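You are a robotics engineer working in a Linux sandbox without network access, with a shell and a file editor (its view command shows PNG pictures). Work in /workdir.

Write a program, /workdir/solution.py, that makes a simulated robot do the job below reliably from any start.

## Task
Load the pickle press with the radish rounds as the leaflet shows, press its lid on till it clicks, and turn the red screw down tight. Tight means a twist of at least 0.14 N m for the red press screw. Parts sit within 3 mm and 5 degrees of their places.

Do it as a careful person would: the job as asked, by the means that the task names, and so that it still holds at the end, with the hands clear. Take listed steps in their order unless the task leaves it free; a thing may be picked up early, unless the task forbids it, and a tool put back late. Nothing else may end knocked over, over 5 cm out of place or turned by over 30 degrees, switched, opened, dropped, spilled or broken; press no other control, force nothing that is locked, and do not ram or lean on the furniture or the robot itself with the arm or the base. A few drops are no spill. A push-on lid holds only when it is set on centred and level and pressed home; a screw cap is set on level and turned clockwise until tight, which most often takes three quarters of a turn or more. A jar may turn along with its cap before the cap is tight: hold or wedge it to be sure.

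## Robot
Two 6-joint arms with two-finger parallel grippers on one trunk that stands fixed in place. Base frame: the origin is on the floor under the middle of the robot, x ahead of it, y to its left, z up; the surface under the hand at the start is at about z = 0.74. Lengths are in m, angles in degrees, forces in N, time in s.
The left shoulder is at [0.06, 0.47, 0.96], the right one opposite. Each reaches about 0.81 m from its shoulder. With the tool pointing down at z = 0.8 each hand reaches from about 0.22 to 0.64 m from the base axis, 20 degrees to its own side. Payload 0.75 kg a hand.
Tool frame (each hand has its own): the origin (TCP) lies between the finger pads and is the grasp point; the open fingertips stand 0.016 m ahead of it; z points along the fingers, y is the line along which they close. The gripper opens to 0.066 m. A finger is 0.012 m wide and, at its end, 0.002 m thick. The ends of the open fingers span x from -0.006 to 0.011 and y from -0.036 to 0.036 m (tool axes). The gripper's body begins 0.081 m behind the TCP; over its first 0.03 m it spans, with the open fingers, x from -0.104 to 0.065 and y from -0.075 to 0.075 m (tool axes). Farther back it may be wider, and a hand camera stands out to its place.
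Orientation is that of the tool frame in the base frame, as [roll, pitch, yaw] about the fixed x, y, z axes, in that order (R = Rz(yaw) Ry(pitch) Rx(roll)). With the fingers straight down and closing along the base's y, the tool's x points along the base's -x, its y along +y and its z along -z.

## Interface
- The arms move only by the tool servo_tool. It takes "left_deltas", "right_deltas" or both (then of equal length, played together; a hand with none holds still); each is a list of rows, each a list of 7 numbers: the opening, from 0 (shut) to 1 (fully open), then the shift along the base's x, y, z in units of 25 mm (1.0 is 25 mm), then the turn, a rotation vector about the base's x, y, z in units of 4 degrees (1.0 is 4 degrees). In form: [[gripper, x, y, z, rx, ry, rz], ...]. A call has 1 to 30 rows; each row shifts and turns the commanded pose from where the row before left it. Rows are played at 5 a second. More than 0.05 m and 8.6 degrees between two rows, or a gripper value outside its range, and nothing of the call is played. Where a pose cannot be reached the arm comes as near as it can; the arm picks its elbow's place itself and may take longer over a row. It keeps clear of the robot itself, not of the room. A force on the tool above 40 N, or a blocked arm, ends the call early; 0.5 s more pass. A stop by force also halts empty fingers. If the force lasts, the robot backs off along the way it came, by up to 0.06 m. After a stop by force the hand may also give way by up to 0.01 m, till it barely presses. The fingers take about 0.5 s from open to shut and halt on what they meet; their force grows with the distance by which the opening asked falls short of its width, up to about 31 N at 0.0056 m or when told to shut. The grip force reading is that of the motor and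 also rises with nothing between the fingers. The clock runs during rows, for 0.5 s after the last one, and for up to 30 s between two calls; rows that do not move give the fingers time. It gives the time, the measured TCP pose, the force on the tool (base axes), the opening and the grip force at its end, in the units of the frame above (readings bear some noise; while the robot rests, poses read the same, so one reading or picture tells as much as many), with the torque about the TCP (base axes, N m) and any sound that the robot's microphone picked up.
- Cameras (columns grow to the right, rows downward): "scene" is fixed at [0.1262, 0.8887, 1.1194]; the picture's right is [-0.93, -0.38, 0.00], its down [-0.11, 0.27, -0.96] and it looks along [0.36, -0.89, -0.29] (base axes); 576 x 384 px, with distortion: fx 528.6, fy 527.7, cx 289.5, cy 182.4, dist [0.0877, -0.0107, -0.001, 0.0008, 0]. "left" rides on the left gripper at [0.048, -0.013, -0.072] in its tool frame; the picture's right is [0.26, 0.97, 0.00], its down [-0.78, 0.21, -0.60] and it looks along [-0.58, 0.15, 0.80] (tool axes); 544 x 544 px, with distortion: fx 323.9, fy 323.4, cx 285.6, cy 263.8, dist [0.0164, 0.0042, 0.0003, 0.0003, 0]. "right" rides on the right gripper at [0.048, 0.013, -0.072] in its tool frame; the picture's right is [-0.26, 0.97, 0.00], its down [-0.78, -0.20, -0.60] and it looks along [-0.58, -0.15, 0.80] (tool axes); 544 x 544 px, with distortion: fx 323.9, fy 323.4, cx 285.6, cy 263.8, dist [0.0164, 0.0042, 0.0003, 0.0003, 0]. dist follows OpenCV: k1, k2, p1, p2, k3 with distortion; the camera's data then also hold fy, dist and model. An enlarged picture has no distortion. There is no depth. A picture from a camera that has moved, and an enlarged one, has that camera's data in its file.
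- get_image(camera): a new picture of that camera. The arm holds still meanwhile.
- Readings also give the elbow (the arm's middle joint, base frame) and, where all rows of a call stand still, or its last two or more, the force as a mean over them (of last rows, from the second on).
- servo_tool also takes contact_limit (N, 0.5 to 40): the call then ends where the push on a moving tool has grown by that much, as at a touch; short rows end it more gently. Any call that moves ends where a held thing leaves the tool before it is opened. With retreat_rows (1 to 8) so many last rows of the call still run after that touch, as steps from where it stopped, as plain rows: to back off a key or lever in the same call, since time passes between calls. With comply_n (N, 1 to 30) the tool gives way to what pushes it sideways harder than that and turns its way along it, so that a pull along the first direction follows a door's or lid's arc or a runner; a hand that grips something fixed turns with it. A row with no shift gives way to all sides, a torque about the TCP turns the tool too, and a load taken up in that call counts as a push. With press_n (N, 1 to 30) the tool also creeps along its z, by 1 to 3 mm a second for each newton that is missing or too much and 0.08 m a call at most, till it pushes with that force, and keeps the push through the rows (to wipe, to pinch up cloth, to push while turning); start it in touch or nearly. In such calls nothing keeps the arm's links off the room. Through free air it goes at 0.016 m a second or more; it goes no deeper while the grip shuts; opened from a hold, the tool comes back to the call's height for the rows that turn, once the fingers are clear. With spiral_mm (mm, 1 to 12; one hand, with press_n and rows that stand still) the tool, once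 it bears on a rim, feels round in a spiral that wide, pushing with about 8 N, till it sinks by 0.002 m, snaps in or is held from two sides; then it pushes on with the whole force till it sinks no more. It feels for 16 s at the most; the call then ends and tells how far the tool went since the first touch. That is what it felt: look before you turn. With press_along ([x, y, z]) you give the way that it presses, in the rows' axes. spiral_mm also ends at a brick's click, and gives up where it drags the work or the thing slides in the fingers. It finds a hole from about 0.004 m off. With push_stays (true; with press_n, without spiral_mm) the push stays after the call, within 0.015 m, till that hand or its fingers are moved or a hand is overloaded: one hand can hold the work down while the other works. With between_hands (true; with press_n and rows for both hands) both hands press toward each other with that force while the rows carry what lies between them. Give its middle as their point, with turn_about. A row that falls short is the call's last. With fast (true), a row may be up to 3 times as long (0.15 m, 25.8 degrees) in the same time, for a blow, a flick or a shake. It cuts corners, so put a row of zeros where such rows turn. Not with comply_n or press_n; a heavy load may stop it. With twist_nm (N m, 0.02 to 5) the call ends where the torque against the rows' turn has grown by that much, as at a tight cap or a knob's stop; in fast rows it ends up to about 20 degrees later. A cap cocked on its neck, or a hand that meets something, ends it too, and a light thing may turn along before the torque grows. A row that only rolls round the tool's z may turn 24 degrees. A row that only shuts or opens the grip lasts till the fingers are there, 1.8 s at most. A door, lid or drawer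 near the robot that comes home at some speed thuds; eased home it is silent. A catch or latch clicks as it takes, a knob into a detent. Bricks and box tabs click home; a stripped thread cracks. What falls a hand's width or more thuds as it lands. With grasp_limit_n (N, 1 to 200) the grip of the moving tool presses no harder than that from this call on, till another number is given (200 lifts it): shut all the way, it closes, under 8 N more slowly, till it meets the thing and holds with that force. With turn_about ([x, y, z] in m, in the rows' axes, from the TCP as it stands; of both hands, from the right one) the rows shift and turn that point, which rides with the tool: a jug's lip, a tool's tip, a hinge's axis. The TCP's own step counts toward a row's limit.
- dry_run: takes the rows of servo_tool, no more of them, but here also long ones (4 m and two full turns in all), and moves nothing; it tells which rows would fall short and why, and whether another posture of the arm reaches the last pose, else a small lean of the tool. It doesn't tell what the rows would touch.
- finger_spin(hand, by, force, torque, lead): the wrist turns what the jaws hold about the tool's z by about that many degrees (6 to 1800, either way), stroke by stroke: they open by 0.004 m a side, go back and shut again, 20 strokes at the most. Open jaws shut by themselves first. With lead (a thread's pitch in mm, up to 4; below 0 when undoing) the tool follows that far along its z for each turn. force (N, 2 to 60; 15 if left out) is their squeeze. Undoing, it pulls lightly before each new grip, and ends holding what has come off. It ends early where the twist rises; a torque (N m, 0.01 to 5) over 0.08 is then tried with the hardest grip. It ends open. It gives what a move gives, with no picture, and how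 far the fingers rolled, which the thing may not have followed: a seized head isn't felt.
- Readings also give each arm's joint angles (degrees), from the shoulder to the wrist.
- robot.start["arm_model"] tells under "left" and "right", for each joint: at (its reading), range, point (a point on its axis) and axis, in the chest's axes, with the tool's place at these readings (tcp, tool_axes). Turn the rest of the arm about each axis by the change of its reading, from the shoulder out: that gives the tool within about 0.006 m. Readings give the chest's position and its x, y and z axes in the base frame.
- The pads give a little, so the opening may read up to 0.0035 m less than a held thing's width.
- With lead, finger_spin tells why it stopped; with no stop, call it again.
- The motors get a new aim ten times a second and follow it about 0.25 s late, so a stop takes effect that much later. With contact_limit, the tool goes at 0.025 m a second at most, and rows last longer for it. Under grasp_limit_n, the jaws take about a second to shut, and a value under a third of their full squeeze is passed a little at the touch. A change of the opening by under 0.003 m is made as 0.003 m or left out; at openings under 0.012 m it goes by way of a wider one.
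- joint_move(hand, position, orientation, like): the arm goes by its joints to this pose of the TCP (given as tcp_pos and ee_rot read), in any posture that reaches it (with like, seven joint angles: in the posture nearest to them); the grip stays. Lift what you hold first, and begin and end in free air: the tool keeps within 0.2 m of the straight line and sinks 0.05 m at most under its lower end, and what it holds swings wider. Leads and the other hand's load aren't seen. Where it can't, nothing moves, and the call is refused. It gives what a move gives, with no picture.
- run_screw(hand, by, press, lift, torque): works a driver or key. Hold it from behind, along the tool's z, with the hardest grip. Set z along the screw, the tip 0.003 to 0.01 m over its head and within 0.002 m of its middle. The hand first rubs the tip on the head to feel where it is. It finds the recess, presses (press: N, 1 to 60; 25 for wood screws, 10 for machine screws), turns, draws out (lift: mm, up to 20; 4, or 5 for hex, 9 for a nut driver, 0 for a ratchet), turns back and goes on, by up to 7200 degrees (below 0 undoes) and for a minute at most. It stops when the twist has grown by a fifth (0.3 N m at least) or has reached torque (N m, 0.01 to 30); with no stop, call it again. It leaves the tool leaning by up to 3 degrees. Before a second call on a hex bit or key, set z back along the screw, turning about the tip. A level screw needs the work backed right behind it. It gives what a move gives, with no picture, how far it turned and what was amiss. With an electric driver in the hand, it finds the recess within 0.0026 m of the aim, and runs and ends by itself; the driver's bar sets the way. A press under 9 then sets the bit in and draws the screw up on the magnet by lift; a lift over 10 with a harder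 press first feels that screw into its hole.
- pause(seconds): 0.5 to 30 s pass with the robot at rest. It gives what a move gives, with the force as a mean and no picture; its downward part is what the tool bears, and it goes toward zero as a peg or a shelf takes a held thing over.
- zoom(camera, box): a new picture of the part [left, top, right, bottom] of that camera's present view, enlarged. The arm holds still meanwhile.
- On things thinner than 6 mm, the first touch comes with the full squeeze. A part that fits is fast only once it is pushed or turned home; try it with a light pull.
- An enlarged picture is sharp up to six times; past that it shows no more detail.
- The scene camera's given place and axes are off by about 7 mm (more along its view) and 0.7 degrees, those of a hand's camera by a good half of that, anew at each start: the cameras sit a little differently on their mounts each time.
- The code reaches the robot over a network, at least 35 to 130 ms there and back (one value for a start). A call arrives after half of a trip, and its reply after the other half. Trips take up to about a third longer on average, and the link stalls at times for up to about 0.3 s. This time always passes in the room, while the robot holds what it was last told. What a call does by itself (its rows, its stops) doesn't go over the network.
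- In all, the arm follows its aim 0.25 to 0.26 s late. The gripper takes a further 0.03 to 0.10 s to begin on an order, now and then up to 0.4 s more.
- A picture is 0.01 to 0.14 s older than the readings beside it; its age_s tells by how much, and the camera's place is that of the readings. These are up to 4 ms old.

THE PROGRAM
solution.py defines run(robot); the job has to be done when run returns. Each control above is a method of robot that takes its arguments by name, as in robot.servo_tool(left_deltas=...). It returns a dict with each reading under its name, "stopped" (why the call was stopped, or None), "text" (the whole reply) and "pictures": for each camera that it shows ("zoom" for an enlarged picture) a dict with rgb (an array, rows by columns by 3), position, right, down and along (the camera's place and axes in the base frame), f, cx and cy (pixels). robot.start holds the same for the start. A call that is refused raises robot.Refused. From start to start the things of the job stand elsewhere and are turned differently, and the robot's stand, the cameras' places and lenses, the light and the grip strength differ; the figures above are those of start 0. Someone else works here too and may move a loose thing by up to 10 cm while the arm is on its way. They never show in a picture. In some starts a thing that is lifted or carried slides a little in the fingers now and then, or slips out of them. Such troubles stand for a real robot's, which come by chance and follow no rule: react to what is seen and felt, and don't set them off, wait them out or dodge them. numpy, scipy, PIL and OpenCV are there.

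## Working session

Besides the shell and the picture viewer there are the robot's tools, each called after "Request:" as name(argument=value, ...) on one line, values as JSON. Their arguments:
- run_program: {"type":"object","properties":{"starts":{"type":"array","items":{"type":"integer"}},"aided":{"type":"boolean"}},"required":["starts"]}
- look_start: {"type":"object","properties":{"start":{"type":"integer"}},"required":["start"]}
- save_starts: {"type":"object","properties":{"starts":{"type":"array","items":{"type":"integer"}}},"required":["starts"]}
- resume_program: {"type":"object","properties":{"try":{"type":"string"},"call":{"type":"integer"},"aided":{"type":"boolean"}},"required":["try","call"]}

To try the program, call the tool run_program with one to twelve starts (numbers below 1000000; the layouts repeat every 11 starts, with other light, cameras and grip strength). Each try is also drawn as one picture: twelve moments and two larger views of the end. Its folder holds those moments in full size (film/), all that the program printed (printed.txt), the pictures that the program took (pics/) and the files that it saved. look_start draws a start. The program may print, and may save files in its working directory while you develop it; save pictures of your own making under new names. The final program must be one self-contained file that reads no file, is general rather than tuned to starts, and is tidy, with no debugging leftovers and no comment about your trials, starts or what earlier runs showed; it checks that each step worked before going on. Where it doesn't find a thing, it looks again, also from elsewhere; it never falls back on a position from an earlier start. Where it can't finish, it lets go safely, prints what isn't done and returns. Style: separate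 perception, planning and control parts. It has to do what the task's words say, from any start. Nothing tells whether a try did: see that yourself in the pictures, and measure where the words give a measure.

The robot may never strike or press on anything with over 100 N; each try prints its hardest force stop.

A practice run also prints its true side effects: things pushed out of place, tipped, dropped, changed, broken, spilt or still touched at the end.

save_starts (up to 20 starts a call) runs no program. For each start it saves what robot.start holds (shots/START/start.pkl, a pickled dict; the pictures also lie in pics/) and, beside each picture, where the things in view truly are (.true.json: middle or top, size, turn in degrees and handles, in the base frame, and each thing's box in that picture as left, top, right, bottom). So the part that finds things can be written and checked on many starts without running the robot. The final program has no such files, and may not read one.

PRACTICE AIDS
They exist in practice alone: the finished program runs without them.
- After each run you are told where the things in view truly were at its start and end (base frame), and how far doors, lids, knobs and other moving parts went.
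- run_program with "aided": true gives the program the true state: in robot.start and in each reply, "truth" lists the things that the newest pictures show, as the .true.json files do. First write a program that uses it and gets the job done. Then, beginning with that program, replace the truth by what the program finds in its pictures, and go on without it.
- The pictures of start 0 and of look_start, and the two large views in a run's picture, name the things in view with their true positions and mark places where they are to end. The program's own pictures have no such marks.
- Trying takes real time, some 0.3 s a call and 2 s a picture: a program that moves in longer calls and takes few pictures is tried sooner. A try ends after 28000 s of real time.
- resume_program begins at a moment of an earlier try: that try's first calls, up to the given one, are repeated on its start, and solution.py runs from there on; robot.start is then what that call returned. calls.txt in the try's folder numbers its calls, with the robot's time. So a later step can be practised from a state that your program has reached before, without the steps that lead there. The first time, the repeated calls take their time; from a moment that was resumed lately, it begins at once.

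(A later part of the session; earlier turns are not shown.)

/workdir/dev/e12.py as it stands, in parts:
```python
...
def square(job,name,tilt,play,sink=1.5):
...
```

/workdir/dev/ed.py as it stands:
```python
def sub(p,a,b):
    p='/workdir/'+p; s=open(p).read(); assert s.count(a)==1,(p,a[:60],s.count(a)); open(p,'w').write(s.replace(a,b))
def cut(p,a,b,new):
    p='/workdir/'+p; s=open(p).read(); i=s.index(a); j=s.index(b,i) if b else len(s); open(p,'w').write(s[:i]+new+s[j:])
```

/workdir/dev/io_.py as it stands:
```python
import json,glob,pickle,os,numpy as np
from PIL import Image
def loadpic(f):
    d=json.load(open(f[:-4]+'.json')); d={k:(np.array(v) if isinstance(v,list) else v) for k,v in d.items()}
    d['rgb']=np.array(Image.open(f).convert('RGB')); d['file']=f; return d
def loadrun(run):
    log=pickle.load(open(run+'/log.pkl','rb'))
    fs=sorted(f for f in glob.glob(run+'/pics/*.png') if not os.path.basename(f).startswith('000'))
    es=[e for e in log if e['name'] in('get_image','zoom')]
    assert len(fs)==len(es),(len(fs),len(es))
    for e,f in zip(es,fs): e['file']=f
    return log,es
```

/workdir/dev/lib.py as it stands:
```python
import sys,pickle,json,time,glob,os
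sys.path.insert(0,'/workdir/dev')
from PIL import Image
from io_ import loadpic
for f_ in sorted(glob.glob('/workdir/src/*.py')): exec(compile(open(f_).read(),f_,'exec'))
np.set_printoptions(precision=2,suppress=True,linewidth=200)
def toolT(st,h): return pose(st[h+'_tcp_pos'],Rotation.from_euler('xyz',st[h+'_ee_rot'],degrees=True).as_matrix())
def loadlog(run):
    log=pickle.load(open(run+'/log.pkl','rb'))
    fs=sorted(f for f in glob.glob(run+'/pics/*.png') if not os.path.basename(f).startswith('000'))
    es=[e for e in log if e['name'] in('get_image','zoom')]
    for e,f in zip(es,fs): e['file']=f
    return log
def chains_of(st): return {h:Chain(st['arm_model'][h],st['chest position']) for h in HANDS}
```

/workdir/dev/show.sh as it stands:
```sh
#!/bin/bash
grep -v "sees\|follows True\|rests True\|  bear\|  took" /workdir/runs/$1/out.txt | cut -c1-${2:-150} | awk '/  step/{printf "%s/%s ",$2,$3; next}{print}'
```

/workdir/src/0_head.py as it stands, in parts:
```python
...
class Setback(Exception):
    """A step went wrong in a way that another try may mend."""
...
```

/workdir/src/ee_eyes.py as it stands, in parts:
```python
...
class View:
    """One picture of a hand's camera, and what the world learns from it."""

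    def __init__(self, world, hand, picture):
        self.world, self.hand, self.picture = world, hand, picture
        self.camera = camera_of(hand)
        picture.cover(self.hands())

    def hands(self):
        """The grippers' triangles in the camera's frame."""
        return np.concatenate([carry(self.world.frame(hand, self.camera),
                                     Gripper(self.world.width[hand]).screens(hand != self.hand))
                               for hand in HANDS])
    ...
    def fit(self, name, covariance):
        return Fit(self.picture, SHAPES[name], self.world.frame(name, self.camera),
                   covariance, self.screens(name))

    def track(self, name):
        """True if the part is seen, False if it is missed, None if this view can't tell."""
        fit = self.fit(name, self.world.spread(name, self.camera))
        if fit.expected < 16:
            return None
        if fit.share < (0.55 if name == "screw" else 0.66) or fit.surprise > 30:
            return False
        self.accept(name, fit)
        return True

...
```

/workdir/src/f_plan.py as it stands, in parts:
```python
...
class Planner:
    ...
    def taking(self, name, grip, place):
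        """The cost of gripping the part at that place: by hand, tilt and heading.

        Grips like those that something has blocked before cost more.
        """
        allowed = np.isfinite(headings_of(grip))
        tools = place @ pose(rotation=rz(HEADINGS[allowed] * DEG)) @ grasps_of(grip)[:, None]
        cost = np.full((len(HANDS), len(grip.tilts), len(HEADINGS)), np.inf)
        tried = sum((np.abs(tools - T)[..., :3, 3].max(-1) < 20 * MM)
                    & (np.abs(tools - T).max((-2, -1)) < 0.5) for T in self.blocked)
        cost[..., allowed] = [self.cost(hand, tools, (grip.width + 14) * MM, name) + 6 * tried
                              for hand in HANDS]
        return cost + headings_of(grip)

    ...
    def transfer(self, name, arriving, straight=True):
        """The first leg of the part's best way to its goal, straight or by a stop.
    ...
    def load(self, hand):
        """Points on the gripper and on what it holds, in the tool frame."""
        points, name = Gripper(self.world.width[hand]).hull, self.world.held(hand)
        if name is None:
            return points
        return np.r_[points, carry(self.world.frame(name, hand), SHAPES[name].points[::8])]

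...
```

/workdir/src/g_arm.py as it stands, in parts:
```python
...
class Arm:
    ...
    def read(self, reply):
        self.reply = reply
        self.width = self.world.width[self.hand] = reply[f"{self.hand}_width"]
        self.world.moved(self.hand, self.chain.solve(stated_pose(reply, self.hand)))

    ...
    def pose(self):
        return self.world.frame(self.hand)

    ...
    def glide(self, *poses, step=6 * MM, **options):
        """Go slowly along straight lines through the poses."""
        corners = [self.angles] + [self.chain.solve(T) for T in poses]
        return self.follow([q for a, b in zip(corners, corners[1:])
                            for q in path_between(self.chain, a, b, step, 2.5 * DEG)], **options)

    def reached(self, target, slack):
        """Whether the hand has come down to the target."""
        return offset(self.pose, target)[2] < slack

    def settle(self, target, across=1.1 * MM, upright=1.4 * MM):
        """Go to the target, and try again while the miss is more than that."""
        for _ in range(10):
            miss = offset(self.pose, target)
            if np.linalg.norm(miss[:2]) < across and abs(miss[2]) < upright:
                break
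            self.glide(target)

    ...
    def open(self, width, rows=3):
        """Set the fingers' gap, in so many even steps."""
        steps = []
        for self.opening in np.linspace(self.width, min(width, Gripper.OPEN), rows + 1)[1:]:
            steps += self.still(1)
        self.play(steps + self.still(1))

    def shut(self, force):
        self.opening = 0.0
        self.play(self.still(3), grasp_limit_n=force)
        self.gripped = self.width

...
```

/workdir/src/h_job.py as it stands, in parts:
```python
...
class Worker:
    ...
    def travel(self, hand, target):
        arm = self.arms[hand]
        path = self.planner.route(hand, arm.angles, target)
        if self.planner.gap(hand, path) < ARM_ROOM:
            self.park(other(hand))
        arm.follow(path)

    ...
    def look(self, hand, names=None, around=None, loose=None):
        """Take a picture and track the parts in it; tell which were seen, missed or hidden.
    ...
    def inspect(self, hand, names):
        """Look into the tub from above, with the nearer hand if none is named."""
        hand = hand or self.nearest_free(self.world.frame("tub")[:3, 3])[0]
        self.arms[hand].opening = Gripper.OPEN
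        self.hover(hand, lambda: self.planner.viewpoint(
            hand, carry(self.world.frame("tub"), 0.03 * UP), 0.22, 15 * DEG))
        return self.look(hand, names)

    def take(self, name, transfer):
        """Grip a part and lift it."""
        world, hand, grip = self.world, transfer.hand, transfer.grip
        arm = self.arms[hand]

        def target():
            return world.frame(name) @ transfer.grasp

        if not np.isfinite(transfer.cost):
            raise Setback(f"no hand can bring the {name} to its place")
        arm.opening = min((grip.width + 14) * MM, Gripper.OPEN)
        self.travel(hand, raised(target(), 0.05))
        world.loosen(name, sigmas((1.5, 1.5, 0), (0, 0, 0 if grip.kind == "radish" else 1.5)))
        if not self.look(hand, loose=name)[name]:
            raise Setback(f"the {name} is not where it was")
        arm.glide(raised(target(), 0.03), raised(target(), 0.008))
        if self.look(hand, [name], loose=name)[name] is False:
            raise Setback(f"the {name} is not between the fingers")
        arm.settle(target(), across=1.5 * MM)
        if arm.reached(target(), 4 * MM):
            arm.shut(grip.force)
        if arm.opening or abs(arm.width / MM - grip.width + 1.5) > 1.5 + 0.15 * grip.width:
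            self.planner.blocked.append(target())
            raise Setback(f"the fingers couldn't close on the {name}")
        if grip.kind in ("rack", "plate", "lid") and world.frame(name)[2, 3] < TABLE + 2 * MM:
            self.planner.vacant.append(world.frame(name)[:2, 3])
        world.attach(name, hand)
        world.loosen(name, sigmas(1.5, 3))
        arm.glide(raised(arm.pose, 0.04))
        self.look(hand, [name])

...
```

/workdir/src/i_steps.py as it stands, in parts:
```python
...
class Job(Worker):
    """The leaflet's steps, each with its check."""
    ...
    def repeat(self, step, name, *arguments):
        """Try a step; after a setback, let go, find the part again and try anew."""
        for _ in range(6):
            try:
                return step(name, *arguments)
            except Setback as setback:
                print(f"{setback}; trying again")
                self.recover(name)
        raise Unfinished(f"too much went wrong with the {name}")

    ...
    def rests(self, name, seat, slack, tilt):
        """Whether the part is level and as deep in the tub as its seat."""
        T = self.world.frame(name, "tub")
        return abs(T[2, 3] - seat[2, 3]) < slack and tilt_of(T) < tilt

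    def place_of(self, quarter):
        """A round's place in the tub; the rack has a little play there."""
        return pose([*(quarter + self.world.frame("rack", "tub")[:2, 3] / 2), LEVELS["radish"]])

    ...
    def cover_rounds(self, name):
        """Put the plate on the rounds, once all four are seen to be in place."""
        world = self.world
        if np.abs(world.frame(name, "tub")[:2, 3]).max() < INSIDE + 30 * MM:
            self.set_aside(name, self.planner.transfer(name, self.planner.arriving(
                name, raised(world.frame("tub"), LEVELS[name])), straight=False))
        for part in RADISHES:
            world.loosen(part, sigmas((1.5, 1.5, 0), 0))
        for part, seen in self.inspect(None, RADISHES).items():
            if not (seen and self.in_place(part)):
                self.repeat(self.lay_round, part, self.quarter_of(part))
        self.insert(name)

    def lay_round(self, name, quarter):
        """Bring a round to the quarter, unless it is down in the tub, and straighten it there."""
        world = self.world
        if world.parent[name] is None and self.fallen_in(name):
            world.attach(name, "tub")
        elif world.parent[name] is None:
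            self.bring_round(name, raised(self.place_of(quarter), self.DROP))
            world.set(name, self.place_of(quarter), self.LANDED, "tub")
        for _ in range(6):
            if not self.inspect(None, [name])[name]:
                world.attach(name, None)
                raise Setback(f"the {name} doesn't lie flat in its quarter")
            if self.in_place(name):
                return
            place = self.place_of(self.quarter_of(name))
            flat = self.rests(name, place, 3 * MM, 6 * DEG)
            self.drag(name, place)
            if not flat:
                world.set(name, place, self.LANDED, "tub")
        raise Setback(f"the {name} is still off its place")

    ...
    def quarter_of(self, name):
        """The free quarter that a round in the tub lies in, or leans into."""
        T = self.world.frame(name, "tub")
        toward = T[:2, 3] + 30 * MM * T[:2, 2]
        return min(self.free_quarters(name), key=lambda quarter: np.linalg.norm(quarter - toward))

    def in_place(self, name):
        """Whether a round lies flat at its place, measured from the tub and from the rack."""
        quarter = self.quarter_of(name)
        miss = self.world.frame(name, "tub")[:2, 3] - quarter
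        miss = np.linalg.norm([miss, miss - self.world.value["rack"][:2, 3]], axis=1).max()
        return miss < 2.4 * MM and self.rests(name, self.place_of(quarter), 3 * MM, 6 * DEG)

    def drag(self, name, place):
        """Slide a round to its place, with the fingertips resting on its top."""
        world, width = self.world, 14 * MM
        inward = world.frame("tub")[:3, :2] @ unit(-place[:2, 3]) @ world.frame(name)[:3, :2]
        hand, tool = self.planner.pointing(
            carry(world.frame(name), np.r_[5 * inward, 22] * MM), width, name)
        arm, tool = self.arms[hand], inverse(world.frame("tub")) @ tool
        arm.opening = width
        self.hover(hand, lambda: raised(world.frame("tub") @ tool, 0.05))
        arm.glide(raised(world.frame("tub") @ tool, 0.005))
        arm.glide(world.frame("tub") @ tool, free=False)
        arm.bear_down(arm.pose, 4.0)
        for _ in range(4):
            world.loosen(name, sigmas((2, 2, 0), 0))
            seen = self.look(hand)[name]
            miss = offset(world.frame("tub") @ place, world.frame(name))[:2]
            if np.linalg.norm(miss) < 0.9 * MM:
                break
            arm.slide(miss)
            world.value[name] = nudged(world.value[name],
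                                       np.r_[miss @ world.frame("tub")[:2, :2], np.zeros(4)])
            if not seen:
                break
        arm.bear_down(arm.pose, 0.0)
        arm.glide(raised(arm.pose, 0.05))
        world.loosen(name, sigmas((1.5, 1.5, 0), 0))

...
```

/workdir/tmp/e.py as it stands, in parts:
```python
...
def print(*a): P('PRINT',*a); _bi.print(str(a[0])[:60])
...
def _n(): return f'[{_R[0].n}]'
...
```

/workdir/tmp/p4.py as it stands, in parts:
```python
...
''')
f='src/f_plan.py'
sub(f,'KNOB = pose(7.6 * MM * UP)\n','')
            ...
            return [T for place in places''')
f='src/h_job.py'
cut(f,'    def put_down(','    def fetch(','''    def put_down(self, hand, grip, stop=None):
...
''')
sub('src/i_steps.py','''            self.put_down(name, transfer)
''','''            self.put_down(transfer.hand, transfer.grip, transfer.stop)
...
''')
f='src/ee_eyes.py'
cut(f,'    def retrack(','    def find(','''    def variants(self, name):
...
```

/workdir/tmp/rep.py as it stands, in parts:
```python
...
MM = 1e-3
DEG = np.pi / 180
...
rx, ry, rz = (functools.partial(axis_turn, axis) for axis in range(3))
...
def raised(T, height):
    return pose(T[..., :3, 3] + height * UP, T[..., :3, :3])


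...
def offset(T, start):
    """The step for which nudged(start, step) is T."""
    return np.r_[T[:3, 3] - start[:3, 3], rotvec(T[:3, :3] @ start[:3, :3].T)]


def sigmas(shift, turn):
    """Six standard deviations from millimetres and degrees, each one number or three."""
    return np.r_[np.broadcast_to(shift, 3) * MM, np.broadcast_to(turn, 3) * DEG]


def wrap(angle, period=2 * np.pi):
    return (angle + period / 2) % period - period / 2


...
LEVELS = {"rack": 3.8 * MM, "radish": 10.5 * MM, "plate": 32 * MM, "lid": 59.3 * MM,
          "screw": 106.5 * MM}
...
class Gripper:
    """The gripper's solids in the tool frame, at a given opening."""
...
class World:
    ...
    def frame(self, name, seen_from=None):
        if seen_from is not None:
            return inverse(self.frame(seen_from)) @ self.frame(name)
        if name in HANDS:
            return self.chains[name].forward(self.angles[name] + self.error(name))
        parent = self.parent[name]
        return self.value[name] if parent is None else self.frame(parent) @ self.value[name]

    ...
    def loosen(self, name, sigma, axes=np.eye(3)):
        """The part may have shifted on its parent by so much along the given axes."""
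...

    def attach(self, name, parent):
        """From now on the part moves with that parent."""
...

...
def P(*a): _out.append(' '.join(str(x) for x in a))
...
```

```bash
cd /workdir && export OMP_NUM_THREADS=1; cat > dev/var.py <<'E'
# usage: var.py runs...  radish shift (true mean, and estimated per round) between the checks of the plate loop
exec(open('/workdir/dev/lib.py').read())
import re
res=collections.defaultdict(list)
for run in sys.argv[1:]:
    log=pickle.load(open(run+'/log.pkl','rb')); out=open(run+'/out.txt').read()
    def state(a,b):
        o=[]
        for e in log[a:b]:
            tr=lambda n:[t for t in e.get('truth',[]) if t['name']==n]
            if not tr('pickle press tub') or len(tr('radish round'))<4: continue
            t=tr('pickle press tub')[0]; c=np.array(t['centre']); R=rz(wrap(t['yaw']+15,90)*DEG-15*DEG)[:2,:2]
            ps=np.array([(np.array(r['centre'])-c)[:2]@R/MM for r in tr('radish round')]); ps=ps[np.argsort(np.sign(ps)@[1,2])]
            o.append((c[:2]/MM,ps-28*np.sign(ps)))
        return o
    for b,v in re.findall(r'\[(\d+)\] DONE (\d)',out):
        b=int(b); a=max(int(n) for n in re.findall(r'\[(\d+)\] TAKE plate',out) if int(n)<b); o=state(a,b+1)
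        if not o: continue
        d=o[-1][1]-o[0][1]; res[v].append(np.linalg.norm(d.mean(0)))
        print(run[-3:],'v',v,b-a,'calls tub',o[-1][0]-o[0][0],'rad mean',np.round(d.mean(0),1),'max %.1f'%np.linalg.norm(d,axis=1).max())
for v,x in res.items(): print(v,len(x),'rms %.2f'%np.sqrt(np.mean(np.square(x))))
E
python3 dev/var.py runs/039_start150; bash dev/show.sh 039_start150 | sed -n '/VARIANT 1/,/lay_out/p' | grep -E "inspect \{'radish 1': True, 'r|DRAG|VARIANT" | cut -c1-60; grep -E "inspect \{'radish 1': True, 'r" runs/039_start150/out.txt | sed 's/.*} //; s/array//g' | python3 -c "
import sys,re
for l in sys.stdin:
    print([re.split(r',\s*',m.strip())[:2] for m in re.findall(r'\(\[(.*?)\]\)',l)])"
```

```text
150 v 1 27 calls tub [-2. -1.] rad mean [0.7 0.8] max 1.4
150 v 0 25 calls tub [-1. -2.] rad mean [-0.9 -0.6] max 1.7
150 v 2 29 calls tub [-1.  0.] rad mean [ 0.  -0.2] max 1.0
150 v 1 30 calls tub [-1. -1.] rad mean [-0.3  0.7] max 1.4
150 v 2 31 calls tub [ 0. -1.] rad mean [-0.   0.2] max 1.0
150 v 0 26 calls tub [-2. -2.] rad mean [0.2 0.5] max 1.4
1 2 rms 0.94
0 2 rms 0.88
2 2 rms 0.25
[199] VARIANT 1
[202]   inspect {'radish 1': True, 'radish 2': True, 'radish
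[229] VARIANT 0
[246]   inspect {'radish 1': True, 'radish 2': True, 'radish
[271] VARIANT 2
[288]   inspect {'radish 1': True, 'radish 2': True, 'radish
[317] VARIANT 1
[336]   inspect {'radish 1': True, 'radish 2': True, 'radish
[366] VARIANT 2
[383]   inspect {'radish 1': True, 'radish 2': True, 'radish
[414] VARIANT 0
[432]   inspect {'radish 1': True, 'radish 2': True, 'radish
[['27.8', '-29.1'], ['-28.8', '-29.6'], ['27.7', '27.8'], ['-27.5', '28. ']]
[['27.8', '-29.1'], ['-28.8', '-29.6'], ['27.9', '28. '], ['-27.5', '27.9']]
[['27.7', '-29.9'], ['-28.8', '-30.1'], ['28.1', '28. '], ['-27.5', '28. ']]
[['27.8', '-30. '], ['-28.8', '-30.1'], ['28.1', '27.9'], ['-27.4', '27.9']]
[['27.8', '-29.9'], ['-28.8', '-30. '], ['28.2', '28. '], ['-27.4', '28. ']]
[['27.8', '-29.8'], ['-28.9', '-30.1'], ['28.1', '28. '], ['-27.3', '28.2']]
```

```bash
cd /workdir && export OMP_NUM_THREADS=1; python3 dev/drift.py runs/038_start1{38,39,40,41,42,43,45,47,48} | grep -E "runs|check|lay_o|tight|end"
```

```text
runs/038_start138
  check 136  1.5  0.5 |  0.5 -0.5 |  0.5 -0.5 | -1.5  0.5 |  1.0  0.0 |    .    .  max 1.6
  lay_o 166  1.5  1.5 |  0.5  0.5 |  0.5  1.5 | -0.5  1.5 |  1.0  1.0 |  2.0  1.0  max 2.1
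  tight 242  2.0  2.0 |  1.0  1.0 | -0.0  1.0 | -1.0  2.0 |  1.0  1.0 |  2.0  1.0  max 2.8
  end   401  1.5  0.6 |  1.5 -0.3 |  0.4  0.5 | -1.5  0.3 |  1.1 -0.9 |  1.0  0.1  max 1.7
runs/038_start139
  check 205 -1.9  0.9 | -3.1 -0.1 | -1.2 -0.2 | -0.1  1.8 | -1.1  0.9 |    .    .  max 3.1
  lay_o 231 -1.9  0.9 | -2.1  0.0 | -0.2 -0.1 | -0.0  0.8 | -0.1  1.0 |  1.0  0.1  max 2.1
  tight 310 -1.9  0.9 | -2.1  0.0 | -1.3  0.8 | -0.1  1.8 | -0.1  1.0 |  0.9  1.1  max 2.1
  end   467 -2.3  4.9 | -2.6  5.0 | -1.7  4.8 | -0.4  4.8 | -1.2  1.9 | -1.1  0.9  max 5.6
runs/038_start140
  check 189  1.0 -0.0 |  1.0  1.0 | -0.0 -1.0 |  1.0  0.0 |  1.0  0.0 |    .    .  max 1.4
  lay_o 215  1.0 -0.0 | -0.0 -0.0 | -0.0 -1.0 | -0.0  0.0 |  0.0 -1.0 |  0.0 -1.0  max 1.0
  tight 320 -0.0 -0.0 | -0.0  1.0 | -1.0  0.0 | -0.0  1.0 |  0.0  0.0 |  0.0  0.0  max 1.0
  end   474 -0.5  0.5 | -0.5  0.5 | -1.5 -0.6 | -0.6  1.4 | -1.0 -0.1 | -0.9 -1.1  max 1.7
runs/038_start141
  check 203 -1.0 -0.0 | -0.0 -0.0 |  1.0  0.0 | -0.0  0.0 |  1.0 -1.0 |    .    .  max 1.0
  lay_o 228 -1.0 -0.0 | -0.0 -0.0 |  1.0 -1.0 | -0.0  0.0 |  1.0 -1.0 | -1.0 -1.0  max 1.4
  tight 306 -1.0 -0.0 | -0.0 -0.0 |  2.0 -1.0 | -0.0  0.0 |  1.0 -1.0 | -1.0 -1.0  max 2.2
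  end   466 -4.0 -1.0 | -2.0 -0.0 | -2.0 -1.0 | -4.0 -1.0 |  0.0 -1.0 |  1.0  0.0  max 4.1
runs/038_start142
  check 224 -1.0 -0.0 | -1.0 -1.0 | -1.0  0.0 | -1.0 -1.0 |  1.0  0.0 |    .    .  max 1.4
  lay_o 250 -1.0 -0.0 | -1.0 -0.0 | -0.0  0.0 | -1.0  0.0 |  1.0  0.0 |  1.0  1.0  max 1.0
  tight 327 -1.0 -0.0 | -1.0 -1.0 | -0.0 -0.0 | -1.0 -0.0 |  1.0  0.0 |  0.0  1.0  max 1.4
  end   485 -2.0 -0.1 | -3.0 -1.1 | -2.0 -0.1 | -3.0 -0.1 | -2.0 -0.1 | -2.0  0.9  max 3.1
runs/038_start143
  check 163  0.5 -0.5 | -0.4 -2.5 |  1.5  1.5 |  1.5 -1.5 |  1.0 -1.0 |    .    .  max 2.5
  lay_o 189 -4.0 -2.0 | -2.0 -3.0 | -1.0  1.0 | -1.0 -3.0 |  0.0 -1.0 |  0.0 -1.0  max 4.5
  tight 267 -3.0 -3.0 | -2.0 -4.0 | -0.0  0.0 | -1.0 -3.0 |  0.0 -1.0 |  1.0 -1.0  max 4.5
  end   441 -2.4 -2.6 | -0.4 -3.5 |  0.5  0.5 |  0.5 -2.5 |  1.0 -1.0 |  1.0 -1.0  max 3.5
runs/038_start145
  check 166 -0.1 -1.8 | -2.3 -0.7 |  0.1  1.8 |  0.1 -1.1 |  0.0  0.0 |    .    .  max 2.4
  lay_o 193 -0.0 -0.8 | -1.3 -0.8 |  0.0  0.8 |  0.0 -2.1 |  0.0  0.0 |  1.1  0.9  max 2.1
  tight 259 -1.0 -0.7 | -2.3 -0.7 | -0.9  1.9 | -0.9 -1.0 | -1.0  0.1 |  0.2  2.0  max 2.4
  end   399 -0.5  0.6 | -1.5  1.6 | -0.3  3.4 | -0.4  0.5 |  0.0  0.0 |  1.0 -0.1  max 3.5
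runs/038_start147
  check 208 -0.5  0.5 | -1.5  1.5 | -0.5  0.5 | -0.5 -0.5 |  0.0  1.0 |    .    .  max 2.1
  lay_o 233 -0.5 -0.5 | -1.5  0.5 | -0.5  0.5 | -0.5 -0.5 |  0.0  1.0 |  1.0  2.0  max 1.6
  tight 295  0.5 -0.5 | -0.5  1.5 | -0.5  0.5 | -0.5 -0.5 |  0.0  1.0 |  0.0  1.0  max 1.6
  end   431  0.3 -2.0 | -1.0 -1.0 | -0.0 -1.0 |  0.2 -3.1 |  0.1 -1.0 |  0.1 -1.0  max 3.1
runs/038_start148
  check 174 -0.0  1.0 | -0.0  0.0 | -0.0 -1.0 | -0.0  1.0 |  1.0  1.0 |    .    .  max 1.0
  lay_o 202  1.0  3.0 | -0.0  1.0 | -0.0  0.0 |  1.0  1.0 |  1.0  1.0 |  1.0  1.0  max 3.2
  tight 281  1.0  2.0 | -0.0  1.0 |  1.0 -1.0 |  1.0  1.0 |  1.0  1.0 |  1.0  0.0  max 2.2
  end   435  1.1 -1.0 |  1.1 -1.9 |  0.1 -3.0 |  0.1 -2.0 |  1.0  0.0 |  0.0  0.0  max 3.0
```

```bash
cd /workdir && cat dev/ed.py; ls runs/038_start144; cat dev/chaos.py; cat dev/show.sh
```

```text
def sub(p,a,b):
    p='/workdir/'+p; s=open(p).read(); assert s.count(a)==1,(p,a[:60],s.count(a)); open(p,'w').write(s.replace(a,b))
def cut(p,a,b,new):
    p='/workdir/'+p; s=open(p).read(); i=s.index(a); j=s.index(b,i) if b else len(s); open(p,'w').write(s[:i]+new+s[j:])
calls.txt
film
film.png
log.pkl
marks.pkl
out.txt
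pics
printed.txt
solution.py
import os as _os
_rng=np.random.default_rng(int.from_bytes(_os.urandom(4),'little'))
_todo={'rack','plate','lid','screw',*[RADISHES[k] for k in _rng.permutation(4)[:2]]}
if 'DROPS' in globals(): _todo=set(DROPS)
_play=Arm.play
def _chaos(self,rows,**o):
    name=self.world.held(self.hand)
    if name in _todo and 13<len(rows) and not o and self.pose[2,3]>0.78 and np.abs(np.sum(rows,0)[1:3]).max()>2:
        _todo.discard(name); k=int(_rng.integers(2,min(len(rows)-4,24))); w=min(self.width/Gripper.OPEN+0.12,1)
        rows=rows[:k]+[[w,*r[1:]] for r in rows[k:k+2]]+[[w]+[0]*6]*2+[[0]*7]*2
        self.read(self.robot.servo_tool(**{f'{self.hand}_deltas':rows})); self.read(self.robot.pause(seconds=1.5))
        P(_n(),'CHAOS drop',name,'at',U(self.world.frame(name,'tub'))[:3])
        self.lose_command(); self.check_load()
    return _play(self,rows,**o)
Arm.play=_chaos
_NAMES={'tub':'pickle press tub','rack':'drain rack','plate':'pressure plate','lid':'pickle press lid','radish':'radish round','screw':'red press screw'}
def _truth(s,name):
    tr=[e for e in _R[0].log if 'truth' in e]
    return [(t['centre'],t['yaw'],t['tilt']) for t in tr[-1]['truth'] if t['name']==_NAMES[kind_of(name)] and t['centre']] if tr else None
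_wrap(Worker,'relocate',after=lambda s,r,n:P(_n(),'  found',n,np.round(carry(s.world.frame(n),SHAPES[n].points.mean(0)),3),'tilt',round(tilt_of(s.world.frame(n))/DEG),'true',sorted(_truth(s,n) or [],key=lambda t:np.linalg.norm(t[0]-s.world.frame(n)[:3,3]))[:1]))
#!/bin/bash
grep -v "sees\|follows True\|rests True\|  bear\|  took" /workdir/runs/$1/out.txt | cut -c1-${2:-150} | awk '/  step/{printf "%s/%s ",$2,$3; next}{print}'
```

```bash
cd /workdir && export OMP_NUM_THREADS=1; cat > tmp/p.py <<'E'
exec(open('dev/ed.py').read())
sub('src/ee_eyes.py','''        if fit.share < (0.55 if name == "screw" else 0.66) or fit.surprise > 30:''','''        if fit.share < self.SHARES.get(name, 0.66) or fit.surprise > 30:''')
sub('src/ee_eyes.py','''    """One picture of a hand's camera, and what the world learns from it."""
''','''    """One picture of a hand's camera, and what the world learns from it."""
    # The parts of which less outline may show: the screw has a thread, the plate pales in glare.
    SHARES = {"screw": 0.55, "plate": 0.5}
''')
cut('src/h_job.py','''        if not np.isfinite(transfer.cost):''','''        if grip.kind in ("rack", "plate", "lid") and''','''        def failed(why):
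            self.planner.blocked.append(target())
            return Setback(why)

        if not np.isfinite(transfer.cost):
            raise Setback(f"no hand can bring the {name} to its place")
        arm.opening = min((grip.width + 14) * MM, Gripper.OPEN)
        self.travel(hand, raised(target(), 0.05))
        world.loosen(name, sigmas((1.5, 1.5, 0), (0, 0, 0 if grip.kind == "radish" else 1.5)))
        if not self.look(hand, loose=name)[name]:
            raise failed(f"the {name} is not where it was")
        arm.glide(raised(target(), 0.03), raised(target(), 0.008))
        if self.look(hand, [name], loose=name)[name] is False:
            raise failed(f"the {name} is not between the fingers")
        arm.settle(target(), across=1.5 * MM)
        if arm.reached(target(), 4 * MM):
            arm.shut(grip.force)
        if arm.opening or abs(arm.width / MM - grip.width + 1.5) > 1.5 + 0.15 * grip.width:
            raise failed(f"the fingers couldn't close on the {name}")
''')
sub('src/f_plan.py','Grips like those that something has blocked before cost more.','Grips like those that have failed before cost more.')
sub('src/i_steps.py','''        """A round's place in the tub; the rack has a little play there."""
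        return pose([*(quarter + self.world.frame("rack", "tub")[:2, 3] / 2), LEVELS["radish"]])''','''        """A round's place in the tub; it goes mostly by the rack, which has a little play there."""
        return pose([*(quarter + 0.7 * self.world.value["rack"][:2, 3]), LEVELS["radish"]])''')
sub('src/i_steps.py','''            if not (seen and self.in_place(part)):''','''            if not (seen and self.in_place(part, 2 * MM)):''')
sub('src/i_steps.py','''        for _ in range(6):
            if not self.inspect(None, [name])[name]:''','''        for slack in np.linspace(1.5, 2.4, 6) * MM:
            if not self.inspect(None, [name])[name]:''')
sub('src/i_steps.py','''            if self.in_place(name):''','''            if self.in_place(name, slack):''')
cut('src/i_steps.py','    def in_place(self, name):','    def drag(self','''    def in_place(self, name, slack):
        """Whether a round lies flat and that near to its place."""
        place = self.place_of(self.quarter_of(name))
        miss = np.linalg.norm(offset(self.world.frame(name, "tub"), place)[:2])
        return miss < slack and self.rests(name, place, 3 * MM, 6 * DEG)

''')
E
python3 tmp/p.py; cat > tmp/x.py <<'E'
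_cover=Job.cover_rounds; _left=[v for _ in range(2) for v in np.random.default_rng().permutation([1,2])]
def _loop(self,name):
    while _left:
        v=_left[0]; self.FUNNELS=dict(self.FUNNELS,plate=[(8*DEG,-1.3*MM),(8*DEG,-0.3*MM),(4*DEG,-0.2*MM)][v]); self.CENTRE=v==2
        P(_n(),'VARIANT',v); _cover(self,name); P(_n(),'DONE',v); _left.pop(0)
        if _left: self.world.attach(name,None)
Job.cover_rounds=_loop
E
(cat dev/full.py; echo 'DROPS=[]'; cat dev/chaos.py tmp/x.py) > tmp/e.py; python3 dev/mk.py tmp/e.py; python3 dev/replay.py runs/039_start151 2>&1 | tail -3 | cut -c1-150
```

```text
    [83] left sees rack: True 36/61 s=3 [-0.1  0.1 -0.2  0.2  0.1  0.1]
    [83] left sees radish 1: True 72/104 s=1 [0.8 0.6 0.7 0.1 0.1 0.1]
END 84
```

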